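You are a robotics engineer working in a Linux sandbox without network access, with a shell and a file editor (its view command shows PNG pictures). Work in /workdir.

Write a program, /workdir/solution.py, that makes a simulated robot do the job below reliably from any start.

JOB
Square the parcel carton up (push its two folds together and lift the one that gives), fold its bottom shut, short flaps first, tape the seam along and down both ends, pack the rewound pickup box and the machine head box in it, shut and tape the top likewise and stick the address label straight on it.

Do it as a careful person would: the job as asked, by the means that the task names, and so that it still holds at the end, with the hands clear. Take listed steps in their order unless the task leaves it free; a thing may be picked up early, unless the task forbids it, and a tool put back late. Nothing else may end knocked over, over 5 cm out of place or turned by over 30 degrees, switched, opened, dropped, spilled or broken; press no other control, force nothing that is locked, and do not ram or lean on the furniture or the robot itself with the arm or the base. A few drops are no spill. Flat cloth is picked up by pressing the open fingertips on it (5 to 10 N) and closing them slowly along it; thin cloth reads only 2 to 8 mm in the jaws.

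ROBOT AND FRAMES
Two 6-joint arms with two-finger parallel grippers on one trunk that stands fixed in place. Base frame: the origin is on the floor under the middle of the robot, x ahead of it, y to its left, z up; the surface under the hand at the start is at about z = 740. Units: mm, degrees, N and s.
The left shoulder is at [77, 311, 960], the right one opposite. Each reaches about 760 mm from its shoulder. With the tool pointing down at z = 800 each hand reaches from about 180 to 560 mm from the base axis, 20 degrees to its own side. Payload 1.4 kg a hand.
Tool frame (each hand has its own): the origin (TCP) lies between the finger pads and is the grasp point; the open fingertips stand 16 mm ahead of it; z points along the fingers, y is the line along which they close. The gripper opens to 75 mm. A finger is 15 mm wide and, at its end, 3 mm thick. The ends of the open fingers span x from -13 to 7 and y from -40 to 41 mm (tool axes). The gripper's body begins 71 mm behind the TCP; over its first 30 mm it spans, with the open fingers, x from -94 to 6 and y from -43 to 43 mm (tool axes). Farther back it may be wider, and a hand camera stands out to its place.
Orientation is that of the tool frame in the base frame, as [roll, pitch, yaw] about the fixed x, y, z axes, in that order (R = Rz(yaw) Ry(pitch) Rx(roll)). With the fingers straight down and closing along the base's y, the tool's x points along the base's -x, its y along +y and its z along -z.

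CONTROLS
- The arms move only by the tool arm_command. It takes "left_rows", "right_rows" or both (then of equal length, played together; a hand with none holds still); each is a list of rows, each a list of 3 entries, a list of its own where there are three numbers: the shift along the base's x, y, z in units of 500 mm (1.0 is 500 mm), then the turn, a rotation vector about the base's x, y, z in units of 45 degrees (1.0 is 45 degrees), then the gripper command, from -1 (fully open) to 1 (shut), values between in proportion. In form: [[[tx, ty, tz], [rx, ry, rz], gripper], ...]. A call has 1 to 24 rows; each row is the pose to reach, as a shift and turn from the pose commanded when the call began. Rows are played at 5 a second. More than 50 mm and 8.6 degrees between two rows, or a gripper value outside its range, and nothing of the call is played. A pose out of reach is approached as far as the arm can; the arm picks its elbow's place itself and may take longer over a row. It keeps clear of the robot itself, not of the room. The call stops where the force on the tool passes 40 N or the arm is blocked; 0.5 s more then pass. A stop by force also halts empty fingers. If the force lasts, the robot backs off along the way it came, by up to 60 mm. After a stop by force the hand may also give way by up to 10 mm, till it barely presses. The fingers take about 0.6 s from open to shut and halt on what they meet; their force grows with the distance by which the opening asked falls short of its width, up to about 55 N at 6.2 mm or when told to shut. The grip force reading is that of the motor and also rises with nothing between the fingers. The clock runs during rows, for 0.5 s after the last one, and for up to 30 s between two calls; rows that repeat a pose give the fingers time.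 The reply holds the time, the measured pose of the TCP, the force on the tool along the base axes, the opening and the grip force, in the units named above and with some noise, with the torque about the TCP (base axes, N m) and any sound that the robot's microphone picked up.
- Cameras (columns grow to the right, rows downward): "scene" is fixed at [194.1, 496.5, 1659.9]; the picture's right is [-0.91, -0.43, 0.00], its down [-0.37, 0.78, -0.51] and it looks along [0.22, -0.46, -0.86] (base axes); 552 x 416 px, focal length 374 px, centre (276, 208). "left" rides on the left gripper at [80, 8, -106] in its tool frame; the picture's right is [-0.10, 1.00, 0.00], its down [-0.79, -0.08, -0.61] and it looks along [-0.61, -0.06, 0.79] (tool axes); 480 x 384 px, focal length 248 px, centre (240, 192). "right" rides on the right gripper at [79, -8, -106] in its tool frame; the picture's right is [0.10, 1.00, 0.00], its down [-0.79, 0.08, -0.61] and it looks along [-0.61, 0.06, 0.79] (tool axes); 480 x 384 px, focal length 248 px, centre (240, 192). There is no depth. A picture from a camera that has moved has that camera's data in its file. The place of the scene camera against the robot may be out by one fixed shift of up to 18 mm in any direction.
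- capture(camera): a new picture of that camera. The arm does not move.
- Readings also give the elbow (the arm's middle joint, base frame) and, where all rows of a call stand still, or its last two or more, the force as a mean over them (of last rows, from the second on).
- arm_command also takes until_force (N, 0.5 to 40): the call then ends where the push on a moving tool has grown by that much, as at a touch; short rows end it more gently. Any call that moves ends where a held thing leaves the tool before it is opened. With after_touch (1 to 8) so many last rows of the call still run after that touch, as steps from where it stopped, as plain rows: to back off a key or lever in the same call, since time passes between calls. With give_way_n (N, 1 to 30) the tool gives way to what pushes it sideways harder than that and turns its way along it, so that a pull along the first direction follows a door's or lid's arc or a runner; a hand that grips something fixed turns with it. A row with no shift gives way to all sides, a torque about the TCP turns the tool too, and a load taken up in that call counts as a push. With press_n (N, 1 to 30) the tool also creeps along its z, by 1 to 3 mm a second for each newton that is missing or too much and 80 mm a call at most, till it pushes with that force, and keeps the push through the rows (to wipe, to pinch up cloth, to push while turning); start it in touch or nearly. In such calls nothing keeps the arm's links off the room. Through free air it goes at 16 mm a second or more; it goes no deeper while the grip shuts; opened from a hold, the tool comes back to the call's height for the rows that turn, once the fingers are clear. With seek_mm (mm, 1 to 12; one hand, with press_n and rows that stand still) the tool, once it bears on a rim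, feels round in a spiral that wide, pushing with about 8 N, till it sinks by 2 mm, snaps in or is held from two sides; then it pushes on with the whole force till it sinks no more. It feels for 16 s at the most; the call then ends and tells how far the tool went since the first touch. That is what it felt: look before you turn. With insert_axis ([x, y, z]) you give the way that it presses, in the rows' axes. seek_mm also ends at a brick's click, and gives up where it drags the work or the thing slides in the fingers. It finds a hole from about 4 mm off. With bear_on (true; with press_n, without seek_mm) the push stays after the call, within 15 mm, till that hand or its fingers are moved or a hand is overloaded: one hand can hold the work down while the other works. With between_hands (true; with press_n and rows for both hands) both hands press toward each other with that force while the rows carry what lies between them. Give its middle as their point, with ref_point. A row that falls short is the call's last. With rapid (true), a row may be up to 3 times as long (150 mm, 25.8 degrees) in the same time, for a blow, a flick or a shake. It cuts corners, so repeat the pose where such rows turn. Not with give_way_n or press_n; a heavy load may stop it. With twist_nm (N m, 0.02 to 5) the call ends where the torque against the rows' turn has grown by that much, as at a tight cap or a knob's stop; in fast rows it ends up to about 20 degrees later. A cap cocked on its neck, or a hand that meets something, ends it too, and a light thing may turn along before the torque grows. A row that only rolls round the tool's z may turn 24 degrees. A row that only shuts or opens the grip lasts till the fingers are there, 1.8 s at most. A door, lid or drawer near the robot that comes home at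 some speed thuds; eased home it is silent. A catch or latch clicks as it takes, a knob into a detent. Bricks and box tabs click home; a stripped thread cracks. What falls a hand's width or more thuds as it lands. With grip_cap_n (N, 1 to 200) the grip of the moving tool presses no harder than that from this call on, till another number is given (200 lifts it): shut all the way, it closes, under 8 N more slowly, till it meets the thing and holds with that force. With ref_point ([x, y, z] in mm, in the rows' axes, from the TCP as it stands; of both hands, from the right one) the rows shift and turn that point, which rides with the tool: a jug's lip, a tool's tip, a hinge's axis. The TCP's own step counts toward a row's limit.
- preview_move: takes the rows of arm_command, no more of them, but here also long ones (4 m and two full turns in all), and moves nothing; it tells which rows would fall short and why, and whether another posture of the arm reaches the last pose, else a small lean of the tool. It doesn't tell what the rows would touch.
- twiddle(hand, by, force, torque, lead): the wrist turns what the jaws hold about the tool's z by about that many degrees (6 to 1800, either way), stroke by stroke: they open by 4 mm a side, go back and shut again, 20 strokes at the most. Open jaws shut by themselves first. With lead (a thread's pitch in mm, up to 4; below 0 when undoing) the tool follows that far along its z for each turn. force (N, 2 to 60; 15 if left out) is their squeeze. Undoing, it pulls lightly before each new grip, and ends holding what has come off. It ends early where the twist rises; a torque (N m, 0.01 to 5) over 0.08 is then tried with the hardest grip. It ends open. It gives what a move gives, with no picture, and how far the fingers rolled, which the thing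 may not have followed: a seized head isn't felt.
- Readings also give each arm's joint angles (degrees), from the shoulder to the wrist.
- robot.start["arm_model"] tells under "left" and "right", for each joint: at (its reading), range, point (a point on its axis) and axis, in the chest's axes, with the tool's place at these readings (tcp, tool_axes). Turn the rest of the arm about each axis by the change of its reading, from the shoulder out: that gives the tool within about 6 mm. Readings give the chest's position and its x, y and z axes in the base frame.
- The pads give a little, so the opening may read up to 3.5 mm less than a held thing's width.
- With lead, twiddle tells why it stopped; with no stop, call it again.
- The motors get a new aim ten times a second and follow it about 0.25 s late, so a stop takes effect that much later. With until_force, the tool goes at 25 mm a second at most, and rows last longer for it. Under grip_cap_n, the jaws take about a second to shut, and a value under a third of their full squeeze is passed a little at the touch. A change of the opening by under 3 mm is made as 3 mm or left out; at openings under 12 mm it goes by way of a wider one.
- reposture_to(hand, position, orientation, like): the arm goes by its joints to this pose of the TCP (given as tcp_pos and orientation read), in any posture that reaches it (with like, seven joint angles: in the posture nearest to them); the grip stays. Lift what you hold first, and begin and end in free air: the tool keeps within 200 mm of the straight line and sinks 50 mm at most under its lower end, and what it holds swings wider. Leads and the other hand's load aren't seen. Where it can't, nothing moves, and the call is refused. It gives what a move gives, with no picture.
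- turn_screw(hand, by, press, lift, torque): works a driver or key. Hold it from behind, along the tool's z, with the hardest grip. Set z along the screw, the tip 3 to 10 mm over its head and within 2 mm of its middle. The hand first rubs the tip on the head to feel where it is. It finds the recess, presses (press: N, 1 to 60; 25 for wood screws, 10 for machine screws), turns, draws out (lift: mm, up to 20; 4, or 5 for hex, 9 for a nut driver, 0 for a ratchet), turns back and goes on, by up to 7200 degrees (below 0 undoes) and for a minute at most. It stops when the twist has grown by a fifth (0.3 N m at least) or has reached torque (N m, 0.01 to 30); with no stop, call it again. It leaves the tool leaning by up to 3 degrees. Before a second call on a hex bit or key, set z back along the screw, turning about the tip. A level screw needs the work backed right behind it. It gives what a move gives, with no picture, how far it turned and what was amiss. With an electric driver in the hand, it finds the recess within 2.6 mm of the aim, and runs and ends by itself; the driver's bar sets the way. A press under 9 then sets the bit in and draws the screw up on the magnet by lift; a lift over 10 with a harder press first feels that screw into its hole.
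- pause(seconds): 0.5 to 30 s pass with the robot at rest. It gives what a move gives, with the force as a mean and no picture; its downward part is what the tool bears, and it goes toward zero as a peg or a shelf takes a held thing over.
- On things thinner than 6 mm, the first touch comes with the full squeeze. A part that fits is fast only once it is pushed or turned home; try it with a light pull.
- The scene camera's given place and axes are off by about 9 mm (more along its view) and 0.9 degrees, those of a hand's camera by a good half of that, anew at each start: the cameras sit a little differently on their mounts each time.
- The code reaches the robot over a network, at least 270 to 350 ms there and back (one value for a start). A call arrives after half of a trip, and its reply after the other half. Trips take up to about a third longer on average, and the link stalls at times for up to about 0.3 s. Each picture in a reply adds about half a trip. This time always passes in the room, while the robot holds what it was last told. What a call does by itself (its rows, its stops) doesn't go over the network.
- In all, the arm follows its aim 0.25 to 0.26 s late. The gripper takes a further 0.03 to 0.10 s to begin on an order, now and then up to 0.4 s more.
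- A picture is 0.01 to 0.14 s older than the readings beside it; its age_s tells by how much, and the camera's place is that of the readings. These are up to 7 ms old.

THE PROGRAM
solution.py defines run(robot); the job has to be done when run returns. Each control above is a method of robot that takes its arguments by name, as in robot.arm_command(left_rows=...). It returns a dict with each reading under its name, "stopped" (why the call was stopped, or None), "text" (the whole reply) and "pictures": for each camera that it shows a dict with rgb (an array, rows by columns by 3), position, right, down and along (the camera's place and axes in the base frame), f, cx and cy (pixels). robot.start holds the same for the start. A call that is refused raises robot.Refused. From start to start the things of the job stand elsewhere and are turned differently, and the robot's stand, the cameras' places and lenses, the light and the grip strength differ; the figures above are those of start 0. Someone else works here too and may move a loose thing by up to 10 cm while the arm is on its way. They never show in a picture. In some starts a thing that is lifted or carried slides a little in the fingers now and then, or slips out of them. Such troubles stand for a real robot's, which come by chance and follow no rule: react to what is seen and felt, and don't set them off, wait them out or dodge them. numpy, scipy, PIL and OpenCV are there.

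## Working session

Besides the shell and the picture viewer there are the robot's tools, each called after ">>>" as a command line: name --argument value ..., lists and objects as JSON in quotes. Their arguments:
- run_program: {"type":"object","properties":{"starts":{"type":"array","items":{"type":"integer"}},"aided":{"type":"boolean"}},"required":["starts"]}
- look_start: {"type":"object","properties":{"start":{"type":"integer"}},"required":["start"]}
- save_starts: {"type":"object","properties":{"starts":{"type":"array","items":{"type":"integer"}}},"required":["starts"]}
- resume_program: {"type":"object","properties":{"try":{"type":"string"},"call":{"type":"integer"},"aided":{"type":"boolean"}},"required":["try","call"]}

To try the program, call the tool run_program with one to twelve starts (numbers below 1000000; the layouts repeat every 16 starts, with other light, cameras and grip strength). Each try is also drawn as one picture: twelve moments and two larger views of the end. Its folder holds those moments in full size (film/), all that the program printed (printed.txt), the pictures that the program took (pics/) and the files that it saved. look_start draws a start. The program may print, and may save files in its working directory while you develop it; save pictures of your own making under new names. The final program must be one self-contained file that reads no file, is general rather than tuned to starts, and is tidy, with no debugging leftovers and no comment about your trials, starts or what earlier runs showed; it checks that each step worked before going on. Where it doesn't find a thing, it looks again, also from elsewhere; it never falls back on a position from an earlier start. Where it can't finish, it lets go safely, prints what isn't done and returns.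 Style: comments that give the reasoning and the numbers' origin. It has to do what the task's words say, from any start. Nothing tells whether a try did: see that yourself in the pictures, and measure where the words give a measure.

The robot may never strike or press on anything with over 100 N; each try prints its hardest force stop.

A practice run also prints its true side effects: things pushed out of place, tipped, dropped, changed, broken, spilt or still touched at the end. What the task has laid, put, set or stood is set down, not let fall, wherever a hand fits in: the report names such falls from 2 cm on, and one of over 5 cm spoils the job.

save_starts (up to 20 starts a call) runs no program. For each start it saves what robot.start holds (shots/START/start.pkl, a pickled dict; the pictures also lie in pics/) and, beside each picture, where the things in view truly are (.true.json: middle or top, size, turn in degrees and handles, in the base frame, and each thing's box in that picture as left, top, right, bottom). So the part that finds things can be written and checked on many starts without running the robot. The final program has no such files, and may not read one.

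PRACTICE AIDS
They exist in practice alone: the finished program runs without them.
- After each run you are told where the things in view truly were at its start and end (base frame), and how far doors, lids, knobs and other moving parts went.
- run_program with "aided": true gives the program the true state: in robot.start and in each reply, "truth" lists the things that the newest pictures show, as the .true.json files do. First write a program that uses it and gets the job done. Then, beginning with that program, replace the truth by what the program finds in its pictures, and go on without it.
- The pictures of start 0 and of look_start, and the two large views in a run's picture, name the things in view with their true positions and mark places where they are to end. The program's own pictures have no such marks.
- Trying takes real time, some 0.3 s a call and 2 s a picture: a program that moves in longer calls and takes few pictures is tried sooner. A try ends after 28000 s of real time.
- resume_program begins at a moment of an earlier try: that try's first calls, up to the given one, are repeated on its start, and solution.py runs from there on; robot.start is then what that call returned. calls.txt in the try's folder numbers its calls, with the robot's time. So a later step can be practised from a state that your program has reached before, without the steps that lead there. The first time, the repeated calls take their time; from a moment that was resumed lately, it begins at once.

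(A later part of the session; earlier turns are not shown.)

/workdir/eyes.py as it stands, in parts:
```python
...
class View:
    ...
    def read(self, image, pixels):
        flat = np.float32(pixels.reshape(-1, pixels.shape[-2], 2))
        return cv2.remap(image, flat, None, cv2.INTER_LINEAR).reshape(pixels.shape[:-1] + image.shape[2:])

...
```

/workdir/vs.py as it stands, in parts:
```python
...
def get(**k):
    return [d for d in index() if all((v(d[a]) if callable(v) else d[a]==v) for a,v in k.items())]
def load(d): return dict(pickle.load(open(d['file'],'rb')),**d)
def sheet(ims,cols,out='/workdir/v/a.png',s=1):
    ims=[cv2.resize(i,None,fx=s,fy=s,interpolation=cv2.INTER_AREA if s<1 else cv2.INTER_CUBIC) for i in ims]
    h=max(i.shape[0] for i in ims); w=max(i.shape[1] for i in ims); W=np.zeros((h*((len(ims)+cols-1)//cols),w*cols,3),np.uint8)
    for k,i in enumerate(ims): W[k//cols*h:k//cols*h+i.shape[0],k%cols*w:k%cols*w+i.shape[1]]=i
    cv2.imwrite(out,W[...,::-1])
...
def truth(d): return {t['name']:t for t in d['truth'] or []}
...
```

>>> resume_program --try "runs/092_start96" --call 351 --aided true

```text
start 96: the program ran to its end; ended at 1364 s after 308 calls; force stops 0; side effects: parcel label is still touched; picture: runs/093_start96/film.png
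truly, at the start (base frame, mm): rewound pickup box middle [609.0, 105.0, 772.0], turned -174.0 degrees; parcel carton inside top [478.0, -128.0, 818.0], turned -108.0 degrees; machine head box middle [600.0, 195.0, 769.0], turned -174.0 degrees; address label middle [450.0, 135.0, 827.0], turned 96.0 degrees; parcel carton back bottom flap middle [390.0, -257.0, 751.0], turned to 0.0 degrees (shut 90.0, open 0.0); parcel carton front bottom flap middle [436.0, -114.0, 742.0], turned to 0.0 degrees (shut 90.0, open 0.0); parcel carton left bottom flap middle [450.0, -82.0, 748.0], turned to 0.0 degrees (shut 90.0, open 0.0); parcel carton back wall middle [474.0, -284.0, 751.0], turned to 178.0 degrees (shut 90.0, open 0.0); parcel carton left wall middle [531.0, -108.0, 748.0], turned to 2.0 degrees (shut 90.0, open 0.0); label feeder middle [424.0, 132.0, 789.0], turned 96.0 degrees; parcel carton back top flap middle [559.0, -311.0, 751.0], turned to 0.0 degrees (shut 90.0, open 0.0); parcel carton front top flap middle [605.0, -169.0, 742.0], turned to 0.0 degrees (shut 90.0, open 0.0); parcel carton left top flap middle [612.0, -134.0, 748.0], turned to 0.0 degrees (shut 90.0, open 0.0)
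truly, at the end (base frame, mm): parcel carton middle [445.0, -101.0, 792.0], turned -50.0 degrees; address label middle [290.0, -433.0, 975.0], turned -111.0 degrees; label feeder middle [413.0, 143.0, 789.0], turned 84.0 degrees; parcel carton back top flap middle [357.0, -177.0, 843.0], turned to 90.0 degrees (shut 90.0, open 0.0); parcel carton right top flap middle [434.0, -207.0, 839.0], turned to 89.8 degrees (shut 90.0, open 0.0); parcel carton back wall middle [328.0, -201.0, 792.0], turned to 90.4 degrees (shut 90.0, open 0.0); parcel carton right wall middle [459.0, -236.0, 792.0], turned to 89.6 degrees (shut 90.0, open 0.0); parcel carton front top flap middle [416.0, -126.0, 843.0], turned to 90.1 degrees (shut 90.0, open 0.0); olive work board middle [517.0, 141.0, 746.0], turned 96.0 degrees; parcel carton left top flap middle [339.0, -95.0, 839.0], turned to 89.8 degrees (shut 90.0, open 0.0); red tape gun middle [528.0, -532.0, 769.0], turned 0.0 degrees; parcel carton left wall middle [314.0, -66.0, 792.0], turned to 89.6 degrees (shut 90.0, open 0.0)
truly, parts that move: parcel carton back bottom flap turns from 90 (shut) to 0 (open) degrees: 0 at the start, -15.5 to 90.3 on the way, 90 at the end; parcel carton front bottom flap turns from 90 (shut) to 0 (open) degrees: 0 at the start, -1.5 to 90.3 on the way, 90 at the end; parcel carton left bottom flap turns from 90 (shut) to 0 (open) degrees: 0 at the start, 0 to 137.7 on the way, 89.7 at the end; parcel carton back wall turns from 90 (shut) to 0 (open) degrees: 178 at the start, 45 to 178 on the way, 90.4 at the end; parcel carton left wall turns from 90 (shut) to 0 (open) degrees: 2 at the start, 2 to 135 on the way, 89.6 at the end; parcel carton back top flap turns from 90 (shut) to 0 (open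) degrees: 0 at the start, -6 to 90.3 on the way, 90 at the end; parcel carton front top flap turns from 90 (shut) to 0 (open) degrees: 0 at the start, -19.1 to 90.3 on the way, 90.1 at the end; parcel carton left top flap turns from 90 (shut) to 0 (open) degrees: 0 at the start, 0 to 129.3 on the way, 89.8 at the end
The label is not quite straight.
done
```

```bash
cd /workdir; f=runs/093_start96/log.txt; grep -v -E " roll |closing|folding|box put" $f | sed -e 's/bB=90 bT=90 fB=90 fT=90 lB=90 lT=90 lW=90 rB=90 rT=90//; s/real [0-9]* //; s/machine head box/M/; s/rewound pickup box/P/; s/lB=90 lW=90 rB=90 //' | awk '/== (flare|fold|shut|bring)/{q=1} /== (tape|check|stick|press|regroup|pack|move)/{q=0} !q' | cut -c1-150
```

```text
resumed /workdir/runs/092_start96/ck_pack_machine2_351_t736.00.pkl
== pack machine2 call 351 t736 | bB=90 fB=90 fT=4 in[384 -153 748] y-49 t90
   plan left packing (180, -20) 4
   plan left ease (45, 0, 28, 0, 0) 20
   see #357 M 2v [575 223 -9] err[-2 8 -0] o0.85 i0.69 s0.35
#360 t750 box taken l:e[-0 -1 -5]F[-2 0 2]o50 r:e[1 1 1]F[0 -0 -0]o75 
   see #361 carton 1v [382 -146 131 90 0 -0 1 4] err[-2 8 -0 -0 -0 0 0 0] o0.90 i0.98 s1.00
   see #364 hold 1v [-1 0 2 -0 0 -0]  o0.60 i0.97 s0.60
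   plan left packing (180, -24) 6
#368 t766 box down l:e[5 -5 21]F[3 -2 -4]o50 
   see #378 carton 1v [382 -146 131 90 1 -0 1 3] err[-2 7 1 0 1 0 0 -1] o0.82 i0.95 s1.00
== pack rewound2 call 378 t783 | bB=90 fB=90 fT=4 in[384 -152 748] y-50 t90
   plan left best_place (570, 161, 792, -61, 15, 0, -25, 0, -12) 11
   see #384 P 2v [607 111 5] err[-2 6 -1] o0.81 i0.69 s0.51
#387 t803 box taken l:e[-0 1 -8]F[0 0 2]o53 r:e[2 1 1]F[0 -0 -1]o75 
#390 t810 box down l:e[3 -0 20]F[2 -1 -6]o53 
   see #396 P 2v [574 164 -61] err[-3 7 -1] o0.78 i0.57 s0.48
== pack rewound2 call 396 t816 | bB=90 fB=90 fT=4 in[384 -152 748] y-50 t90
   plan left packing (180, 8) 4
   plan left ease (45, 0, 28, 0, 0) 20
   see #402 P 2v [575 164 -60] err[-2 7 -0] o0.81 i0.73 s0.41
#405 t830 box taken l:e[-0 -0 -2]F[0 0 0]o52 r:e[2 1 1]F[-0 -0 -1]o75 
   see #406 carton 1v [382 -146 131 90 1 -0 1 3] err[-2 7 1 0 nan 0 0 -1] o0.84 i0.95 s1.00
   see #409 hold 1v [-3 0 4 -0 -0 -0]  o0.88 i0.96 s0.68
   plan left packing (180, 16) 11
#413 t847 box down l:e[5 -6 19]F[1 -3 -4]o52 
   see #423 carton 1v [382 -146 131 90 1 0 1 3] err[-2 7 1 -0 1 0 0 -1] o0.86 i0.92 s1.00
== tape2 call 504 t1034 |  in[386 -150 748] y-50 t90
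   see #508 gun 2v [578 -584 30] err[-2 6 0] o0.74 i0.79 s0.52
#511 t1052 gun taken r:e[-1 -0 -3]F[-0 -0 0]o22 
   see #513 carton 2v [383 -144 130 90 90 90 90 90]  o0.91 i0.97 s0.60
   see #516 tape 1v [5 89] true 5 o0.87 i0.94 s0.66
  #519 ! heard: snap, rip
   see #524 tape 1v [4 54] true 5 o0.81 i0.96 s0.66
   plan left pressing (0, 58, -90, 45, -30) 23
#529 t1092 held down l:e[1 4 -1]F[0 -1 -15]o0 
  #542 ! heard: snap, rip
  #544 ! heard: snap
#551 t1135 taped l:e[3 -3 0]F[-0 0 -0]o75 r:e[-1 -1 3]F[1 1 -1]o22 
   see #560 gun 2v [578 -584 31] err[-2 7 1] o0.74 i0.80 s0.50
#560 t1155 gun put r:e[1 0 -6]F[-1 -0 2]o60 
== check_strip3 call 560 t1155 |  in[386 -150 748] y-50 t90
   see #566 carton 1v [383 -144 130 91 90 90 90 90]  o0.93 i0.97 s1.00
   plan left viewing (4, 40, 270, 135) 85
#570 t1174 strip [57 54 51 50 63 61 60] [-54 -51 -48 -47 -59 -58 -56] [-12 -28 -26 -26 -37 -34 -31] l:e[2 1 1]F[-0 -1 -1]o0 r:e[1 -0 -2]F[-0 -0 1]o75 
   plan right viewing (57, 40, 270, 165) 46
#574 t1181 strip [61 62 65 63 5 4 3] [-59 -60 -62 -61 -4 -3 -1] [-31 -31 -30 -28 11 12 13] r:e[-1 -0 2]F[0 0 -1]o0 
== move_gun3 call 574 t1181 |  in[386 -150 748] y-50 t90
   see #578 gun 2v [579 -586 30] err[-1 6 0] o0.87 i0.83 s0.85
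#581 t1196 gun taken r:e[-0 -0 -5]F[-0 0 2]o22 
   see #588 gun 2v [670 -578 -0] err[0 5 -0] o0.84 i0.89 s0.81
#588 t1206 gun put r:e[-1 2 -5]F[-0 -0 2]o60 
== stick_label3 call 588 t1206 |  in[386 -150 748] y-50 t90
   plan right labelling (-90, 70, 90, 0, 1, 0) 7
   see #595 feeder 2v [436 148 -186] err[-2 8 -0] o0.56 i0.62 s0.51
   see #595 feeder 2v [436 148 -186] err[-2 8 -0] o0.56 i0.62 s0.51
  TROUBLE the feeder has been moved @ stick_label:1066 confirm:347
== stick_label3 call 595 t1222 |  in[386 -150 748] y-50 t90
   plan right labelling (-90, 58, 90, 0, -1, 0) 9
   see #601 feeder 2v [432 152 168] err[-6 12 -6] o0.61 i0.67 s0.54
   see #601 feeder 2v [432 152 168] err[-6 12 -6] o0.61 i0.67 s0.54
#602 t1234 at label l:e[1 -1 1]F[0 0 -1]o75 r:e[-1 -2 3]F[0 1 -1]o30 
#606 t1240 peeled r:e[-1 -3 1]F[-0 0 -1]o0 |  in[386 -150 748] y-50 t90
#609 t1250 over r:e[-1 -0 -2]F[0 -0 0]o0 |  in[386 -150 748] y-50 t90
#611 t1254 laid r:e[-0 -0 1]F[1 1 -1]o0 |  in[386 -150 748] y-50 t90
#615 t1259 released r:e[-1 -1 -3]F[-1 -1 1]o14 |  in[386 -150 748] y-50 t90
== press_label3 call 615 t1259 |  in[386 -150 748] y-50 t90
   see #620 label 1v [451 19 186]  o0.32 i0.71 s1.00 e28
   plan right viewing (0, 80, 340, 60) 25
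   see #625 label 2v [446 18 185]  o0.13 i0.34 s1.00 e15
   plan left viewing (0, 70, 380, 300) 30
   see #633 label 3v [336 -110 130]  o0.33 i0.32 s0.65
   plan right viewing (40, 70, 380, 105) 25
   see #641 label 4v [333 -107 117]  o0.35 i0.46 s0.62
   plan left viewing (-30, 70, 380, 30) 22
   see #648 label 4v [323 -133 207]  o0.72 i0.70 s0.79
   plan right dabbing (60, 15, 90) 47
#654 t1354 labelled l:e[1 1 2]F[0 -1 -0]o0 r:e[-3 -3 -4]F[-0 -0 1]o0 
   see #659 carton 1v [383 -143 130 91 90 90 90 90]  o0.91 i0.96 s1.00
DONE t 1363.3  in[386 -150 748] y-50 t90
bias [0.2, 0.2, 0.0, 1.7, 1.4, 2.7, 1.0, -0.3, 0.7] [0.2, 0.2, -0.2, -0.8, -0.1, -0.3, -5.8, 6.5, 0.4]
```

View /workdir/runs/093_start96/film.png

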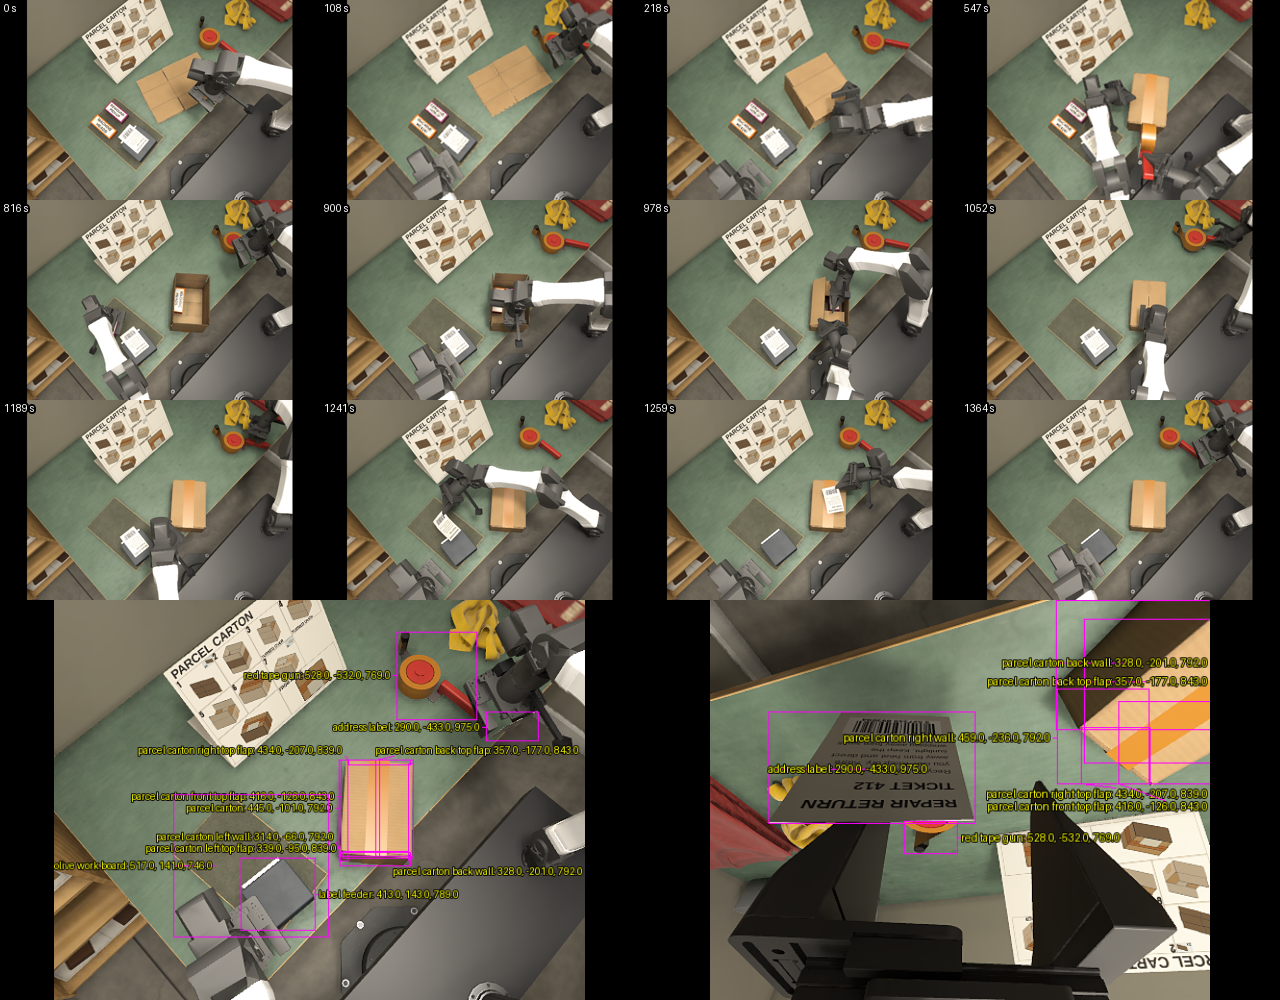

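```bash
cd /workdir; export OMP_NUM_THREADS=1; grep "==" runs/093_start96/log.txt | cut -c1-50 | sed -n '1p;4p;8p;$p'; python - <<'E'
from vs import *
last=None
for f in sorted(glob.glob('runs/092_start96/rec/*.pkl'))[:90]+sorted(glob.glob('runs/093_start96/rec/*.pkl')):
    d=pickle.load(open(f,'rb')); T=truth(d).get('label feeder')
    if T and (T['centre'],T['yaw'])!=last and not ('092' in f and d['n']>351): last=(T['centre'],T['yaw']); print(f[5:],d['step'],last)
sheet([cv2.resize(pickle.load(open(f'runs/093_start96/rec/{n:04d}.pkl','rb'))['pic']['rgb'],(480,384)) for n in (570,574,601,611,615,625)],3,s=.85)
E
```

```text
== pack machine2 call 351 t736 real 0 | bB=90 fB=9
== flare far2 call 423 t864 real 336 | bB=90 fB=90
== tape2 call 504 t1034 real 780 | bB=90 bT=90 fB=
== press_label3 call 615 t1259 real 1348 | bB=90 b
092_start96/rec/0010.pkl survey ([424.0, 132.0, 789.0], 96.0)
092_start96/rec/0100.pkl square_up1 ([412.0, 143.0, 789.0], 84.0)
093_start96/rec/0606.pkl stick_label3 ([413.0, 143.0, 789.0], 84.0)
```

View /workdir/v/a.png

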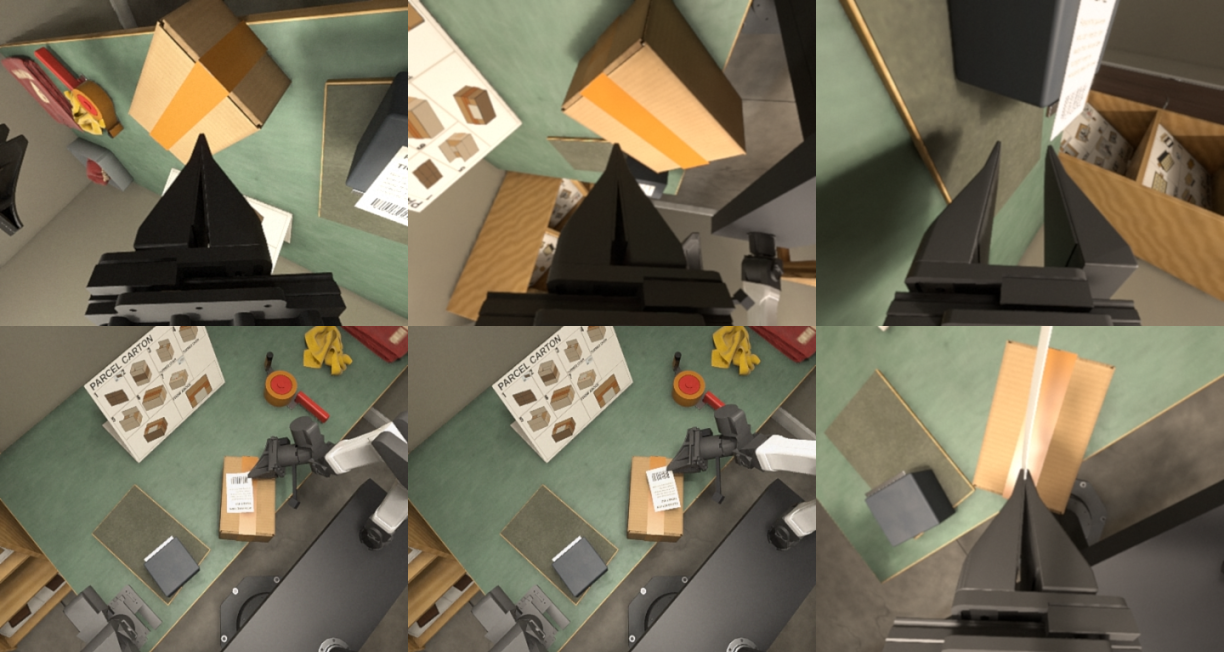

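```bash
cd /workdir; export OMP_NUM_THREADS=1; python - <<'E'
from vs import *
import re
rows={}
for e in get(step=lambda s:s.startswith('stick'),tag=lambda t:t in('peeled','over','laid','released')):
    d=load(e); T=truth(d).get('address label')
    rows.setdefault((e['run'],e['k']),[]).append(f"{e['tag'][:4]} "+(f"z{T['centre'][2]:.0f} t{T.get('tilt',0):.0f}" if T else '-'))
for (r,k),v in rows.items():
    L=open(f'runs/{r:03d}_start{k}/log.txt').read(); o=re.findall(r'plan (\w+) labelling (\(.*\))',L)
    print(r,k,o[-1] if o else '',' | '.join(v))
print(T)
im=pickle.load(open('runs/093_start96/rec/0574.pkl','rb'))['pic']['rgb'][0:150,160:330]
sheet([np.uint8(np.clip(im*2.0,0,255))],1,s=3)
E
```

```text
92 106 ('left', '(75, 70, -90, 0, 1, 180)') peel z904 t34 | over z901 t35 | laid z855 t10 | rele z846 t2
92 109 ('left', '(30, 70, -90, 40, -1, 180)') peel z897 t34 | over z904 t34 | laid z854 t9 | rele z846 t3
92 97 ('left', '(45, 58, -90, 0, -1, 180)') peel z892 t46 | over z890 t45 | laid z857 t0 | rele z845 t0
93 96 ('right', '(-90, 58, 90, 0, -1, 0)') peel z902 t40 | over z910 t40 | laid z855 t9 | rele z883 t38
{'name': 'address label', 'centre': [379.0, -162.0, 883.0], 'size': [76.0, 114.0, 0.0], 'yaw': 48.0, 'tilt': 38, 'foot_top_z': [844.0, 922.0]}
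```

View /workdir/v/a.png

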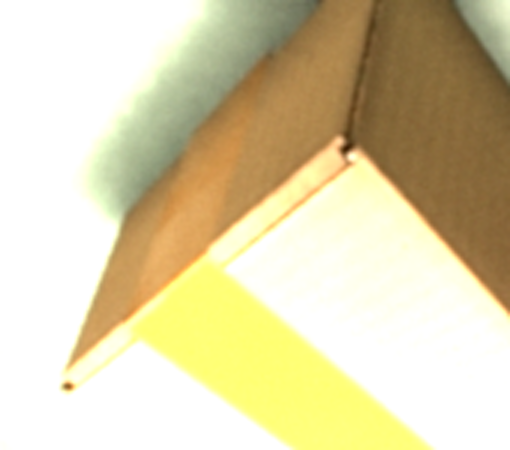

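```bash
cd /workdir; wc -l core.py things.py eyes.py plan.py watch.py job.py aided.py; grep -n "def " job.py; ls runs | tail -5
```

```text
   443 core.py
    95 things.py
   398 eyes.py
   107 plan.py
   420 watch.py
  1212 job.py
    77 aided.py
  2752 total
6:def handle_grip(lean, along, turn):
14:def box_grip(lean, roll, along, turn, aslant=0):
23:def taping(carton, along, up, tilt):
29:def at_tip(point, R, force=0 * Z, opening=0, tip=TIP):
34:def backed(way, by, opening=None):
39:def raised(way, by, opening=None):
43:def fold_rise(flat, angle):
48:def fold_way(flat, hand, option, fold, angle, newtons=0, down=0):
61:def fold_path(flat, hand, angle, *option):
67:def fold_cost(hand, tilt, skew, off):
71:def pushed(flat, point, by, tip):
83:    def __init__(self, robot):
93:    def best_pushes(self, *skip):
101:        def gap(flat):
104:        def ease(flat):
113:        def pushes(flat):
121:        def tried(before, flat):
131:    def push_plan(self, edge, by, rated=False):
135:        def pushing(tilt, roll):
146:    def push(self, edge, by):
152:    def square_up(self):
164:    def push_open(self):
168:            def pushing(*option):
182:        def both(*stages, step=8):
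187:        def tips():
192:        def width():
195:        def level():
260:    def stand_up(self):
266:        def standing_up(along, skew, sign, raised_by, bent, tilts=(0, 25, 50, 70, 90)):
276:        def stand(*option):
281:        def cost(along, skew, sign, raised_by, bent):
327:    def pinch(self, hand):
333:    def on_spot(self):
336:    def drag(self, goal):
348:    def off_spot(self, mm, degrees):
354:    def bring_to_spot(self):
355:        def dragging(side, skew, sign):
369:    def swing(self, az):
371:        def swinging(skew, tilt, roll):
387:    def roll_over(self):
394:        def course():
400:        def pad(hand, option, station, gap=0, newtons=0, lift=0):
409:            def rolling(*option):
419:        def both(*stages, step=10):
439:    def card(self, *skip):
444:    def bending(self, side, angle, along, skew, sign, moment):
451:    def flare(self, side):
454:        def flaring(*option):
475:    def fold_far(self):
481:        def way(option, angle, newtons=0):
489:        def folding(*option):
514:    def flap_way(self, side, option, angle, tilt, by_tip, force=0 * Z):
522:    def fold_short(self, side):
531:        def ways(option, stages):
534:        def folding(*option):
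558:    def fold_near(self):
565:        def ways(option, stages):
568:        def folding(*option):
589:    def let_go(self, hand):
594:    def shut(self):
597:        def corner(skew, sign):
613:        def fin(yaw, lean, off, up, newtons=0):
619:        def flattening(*option):
629:        def turned(angle, moment):
659:    def gun_way(self, gun, force=0 * Z):
663:    def held_gun(self):
666:    def take_gun(self, grip):
679:    def carry(self, hand, name, width, balls, newtons, middle):
689:    def unload(self, hand, pose):
696:    def put_gun(self, gun):
707:    def rate_gun(self, grip, *places):
711:    def move_gun(self, goal):
715:    def turn_gun(self):
723:        def laid(dx, dy, yaw):
726:        def turning(*option):
729:        def cost(dx, dy, yaw):
741:    def straddle(self, newtons, up=0, lean=0, opening=50):
748:    def tape(self):
767:    def check_strip(self):
776:    def leave_seam(self):
790:    def lay_strip(self):
798:        def at(along, up, tilt, force=0 * Z):
802:        def place():
805:        def roll(*ways, astray=32):
812:        def align():
848:        def pressing(along, off, az, tilt, roll):
895:    def take_box(self, hand, name, grip):
906:    def put_box(self, hand, course, opening=75):
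929:    def taking(self, hand, box, grip):
935:    def rate_taking(self, name, hand, grip, places=None):
939:    def pack(self, name, off):
945:        def course(hold, end, tip):
953:        def packing(hold, *turn):
956:        def ease(hand, grip):
990:    def bring_near(self, name, packers):
996:        def corners(scale):
1009:        def first(hand, grip):
1013:        def best_place(hand, grip):
1032:    def stick_label(self):
1034:        def grip(skew, tilt, roll, back=0):
1039:        def target(along, flap, turn):
1042:        def labelling(*option):
1048:        def best_hand():
1091:    def press_label(self):
1102:        def dabbing(az, tilt, roll):
1117:    def choose_spot(self):
1120:        def seam(x, y):
1123:        def cost(x, y):
1133:    def next_step(self):
1166:    def let_go_safely(self):
1188:    def regroup(self):
1198:    def work(self, step=None):
092_start111
092_start96
092_start97
092_start98
093_start96
```

```bash
cd /workdir; sed -n 1028,1212p job.py
```

```text
        self.look_at(name, hand)

    # ------------------------------------------------------------ the label

    def stick_label(self):
        """Peels the label off by the end that overhangs the feeder's lip, and lays it on a long flap."""
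        def grip(skew, tilt, roll, back=0):
            """In the label's frame, x toward the feeder. The lip lies 20 mm from the free end."""
            tip = V(-43 - 6.5 * abs(sin(skew)), -np.clip(skew / 60, -1, 1) * 20, 0) - heading(skew) * back
            return Pose(*at_tip(tip, tool(skew, tilt, roll))[:2])

        def target(along, flap, turn):
            return Pose(self.carton.top(along, flap * 28), self.carton.R @ Rz(turn))

        def labelling(*option):
            take = Way(*within(self.label, grip(*option[:3])), 30)
            lay = Way(*within(target(*option[3:]), grip(*option[:3])), 30)
            return [Way(*within(self.label, grip(*option[:3], 45)), 30), take, raised(take, 70),
                    raised(lay, 70), raised(lay, 18)]

        def best_hand():
            scores = {hand: self.rate(hand, [labelling(*o) for o in options], self.room('carton'),
                                      self.things['carton']).max() for hand in HANDS}
            return max((min(scores[hand], 10), hand == 'left', hand) for hand in HANDS)

        # Coming from the side, the finger's straight edge has to face the feeder.
        options = [o for o in grid(range(-105, 106, 15), (45, 58, 70), (90, -90), (-40, 0, 40), (1, -1), (0, 180))
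                   if o[0] * o[2] <= 0]
        for _ in range(3):
            if best_hand()[0] > 6:
                break
            self.swing(azimuth(self.carton.R[:, 0]) - 25)
        carton, hand = self.carton, best_hand()[2]
        boxes, near = self.room('carton'), self.things['carton']
        option = self.plan(hand, labelling, options, boxes, near,
                           lambda skew, tilt, roll, along, *_: abs(skew) / 30 + (70 - tilt) / 6 + abs(along) / 15)
        self.park(OTHER[hand], carton.c, self.label.p, ways=labelling(*option)[2:4])
        self.go(hand, labelling(*option)[0])
        self.confirm('feeder', hand)
        self.move(hand, *labelling(*option)[:2], step=10)
        self.note('at label')
        self.grip(hand, 0)
        away = -self.label.R[:, 0]
        self.shift(hand, away * 30 + Z * 45, step=6)
        self.shift(hand, away * 30 + Z * 50, step=15)
        self.landmarks.pop('feeder')
        self.note('peeled')
        hold = grip(*option[:3])
        corners = np.array(grid((-57, 57), (-38, 38), (0,))) - np.outer([0, 0, 1, 1], Z * 65)
        self.carries[hand] = (corners - hold.p) @ hold.R, np.zeros(4)
        goal = target(*option[3:])
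        lay, back = Way(*within(goal, hold), 0, FREE), -goal.R[:, 0]
        self.go(hand, raised(lay, 85)._replace(p=lay.p + Z * 85 - back * 15))
        self.note('over')
        self.move(hand, Way(lay.p + Z * 55 - back * 15), Way(lay.p + Z * 25 - back * 4), Way(lay.p + Z * 8), step=6)
        self.note('laid')
        self.carries[hand] = None
        self.grip(hand, 14)
        self.shift(hand, -lay.R[:, 2] * V(1, 1, 0) * 30, step=6)
        self.label_on = goal
        self.shift(hand, Z * 60, step=20)
        self.note('released')

    def press_label(self):
        """Dabs the label down where it is seen to lie."""
        try:
            self.find('label')
        except Trouble:
            self.label_on = None
            raise
        label, near = self.label_on, self.things['carton']
        if abs(wrap(azimuth(label.R[:, 0]) - azimuth(self.carton.R[:, 0]), 180)) > 8:
            print('The label is not quite straight.')

        def dabbing(az, tilt, roll):
            return [at_tip(label.p + label.R @ V(x, y, up - 1), tool(az, tilt, roll), -Z * 6 * (not up))
                    for x, y in [(0, 0), (42, 24), (42, -24), (-42, -24), (-42, 24)] for up in (12, 0, 12)]

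        options = grid(range(-180, 180, 30), (15, 30, 45), (-90, 0, 90))
        hand = max(HANDS, key=lambda hand: self.rate(hand, [dabbing(*option) for option in options], self.room('carton'), near).max())
        option = self.plan(hand, dabbing, options, self.room('carton') + self.arm(OTHER[hand]), near, lambda az, tilt, roll: tilt / 10)
        self.go(hand, raised(dabbing(*option)[0], 20))
        self.move(hand, *dabbing(*option), step=12)
        self.shift(hand, Z * 50)
        self.note('labelled')
        self.find('carton')

    # ------------------------------------------------------------ the whole job

    def choose_spot(self):
        """Both arms work best on a carton near the robot, its seam about toward the left shoulder.
        It must stand on the table, clear of the board, with room for the gun at its left end."""
        def seam(x, y):
            return azimuth(BASE['left'] - V(x, y, 0)) + 1

        def cost(x, y):
            outline = V(x, y, TABLE + 10) + np.array(grid((-114, 0, 114), (-79, 0, 79), (0,))) @ Rz(seam(x, y)).T
            nose = V(x, y, TABLE + 40) + heading(seam(x, y)) * 150
            tight = (max(32 - clearance(outline, 0, self.things['board'], 0), 0)
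                     + max(55 - clearance(np.vstack([nose, outline]), 0, self.things['feeder'], 0), 0))
            return np.hypot(x - 157, y) + 10 * tight

        x, y = min(grid(max(self.edge + 92, 360) + V(0, 15, 30), range(-300, -119, 10)), key=lambda o: cost(*o))
        self.spot, self.seam = V(x, y, TABLE), seam(x, y)

    def next_step(self):
        """What is to be done follows from what has been seen, so a step that hasn't worked comes up again."""
        carton, flaps = self.carton, self.flaps
        if self.gun_home is None:
            return self.turn_gun,
        place = self.gun_home if self.checked == 2 else self.gun_rest
        astray = (np.linalg.norm(middle_of('gun', place) - middle_of('gun', self.gun)) > 25
                  or self.gun.R[:, 0] @ place.R[:, 0] < cos(14))
        if self.holding and (self.held['right'] or not astray or self.rate_gun(TAPING, self.gun) > 5):
            return self.tape,
        if self.checked < self.taped:
            return self.check_strip,
        if astray:
            return self.move_gun, place
        if self.taped == 2:
            return (self.stick_label,) if not self.label_on else None if 'press_label' in self.done else (self.press_label,)
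        if carton is None:
            return self.square_up,
        if carton.R[2, 2] < .5:
            return self.stand_up,
        if self.taped and carton.foot == ON_FLAPS:
            return (self.swing, 98) if azimuth(carton.R[:, 0]) > 108 and self.done[-2:] != ['swing'] * 2 else (self.roll_over,)
        unfolded = [side for side in ('left', 'right') if flaps[side] < 50]
        if self.off_spot(*[(28, 4.5), (45, 14), (28, 9)][len(unfolded)]):
            return self.bring_to_spot,
        for name, off in zip(reversed(GOODS), (-30, 23) * self.taped):
            if name not in self.packed:
                return self.pack, name, off
        for side, most in ('far', 30), ('near', 14):
            if unfolded and side in self.pinched or flaps[side] > (7 if unfolded else most):
                return self.flare, side
        return (self.fold_short, unfolded[0]) if unfolded else (self.shut,)

    def let_go_safely(self):
        """Takes all force off, and sets down what a hand carries. A hand that keeps the flaps shut stays."""
        self.stretch = .06
        for hand in HANDS[self.holding:]:
            name = self.held[hand]
            if name and self.opening(hand) < (10 if name == 'gun' else GOODS[name][1] - 6.5):
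                self.unload(hand, within(Pose(*self.pose(hand)), inverse(self.hold)))
                self.lost.add(name)
            if not self.held[hand]:
                self.load[hand], self.carries[hand] = (0.0, 0 * Z), None
            self.move(hand, Way(*self.pose(hand), push=FREE))
            if not self.held[hand] and self.opening(hand) > .9:
                self.grip(hand, min(self.opening(hand) + 30, 75))
        for hand in HANDS[self.holding:]:
            if clearance(*arm_balls(hand, *self.want[hand][:3])[:2], self.room()) < 20:
                self.move(hand, backed(raised(self.want[hand], 25), 25 * (not self.held[hand])), step=15)
        for hand, name in self.held.items():
            if name in GOODS:
                self.put_box(hand, [Pose(self.goods[name].p + Z * 28, self.goods[name].R), self.goods[name]])
            elif name and not self.holding:
                self.put_gun(self.gun_home if self.checked == 2 and self.rate_gun(self.hold, self.gun_home) > 5 else self.gun_rest)

    def regroup(self):
        self.let_go_safely()
        for name in sorted(self.lost - {'carton'}):
            self.find(name, HANDS[self.holding:], 220)
            if name in GOODS and self.in_carton(self.goods[name].p):
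                self.packed.append(name)
                del self.things[name], self.landmarks[name]
        if not self.holding:
            self.find('carton')

    def work(self, step=None):
        tries, step = Counter(), step or self.next_step()
        while step:
            key = step[0].__name__, self.taped, *[arg for arg in step[1:] if isinstance(arg, str)]
            tries[key] += 1
            if tries[key] > {'square_up': 8, 'bring_to_spot': 8, 'tape': 7, 'pack': 7, 'stick_label': 3, 'regroup': 20}.get(key[0], 5):
                raise Trouble(f'{key[0]} does not succeed')
            self.begin(step)
            try:
                step[0](*step[1:])
                self.done.append(key[0])
                step = self.next_step()
            except Trouble as trouble:
                self.troubled(trouble)
                step = self.next_step() if isinstance(trouble, Moved) else (self.regroup,)
```

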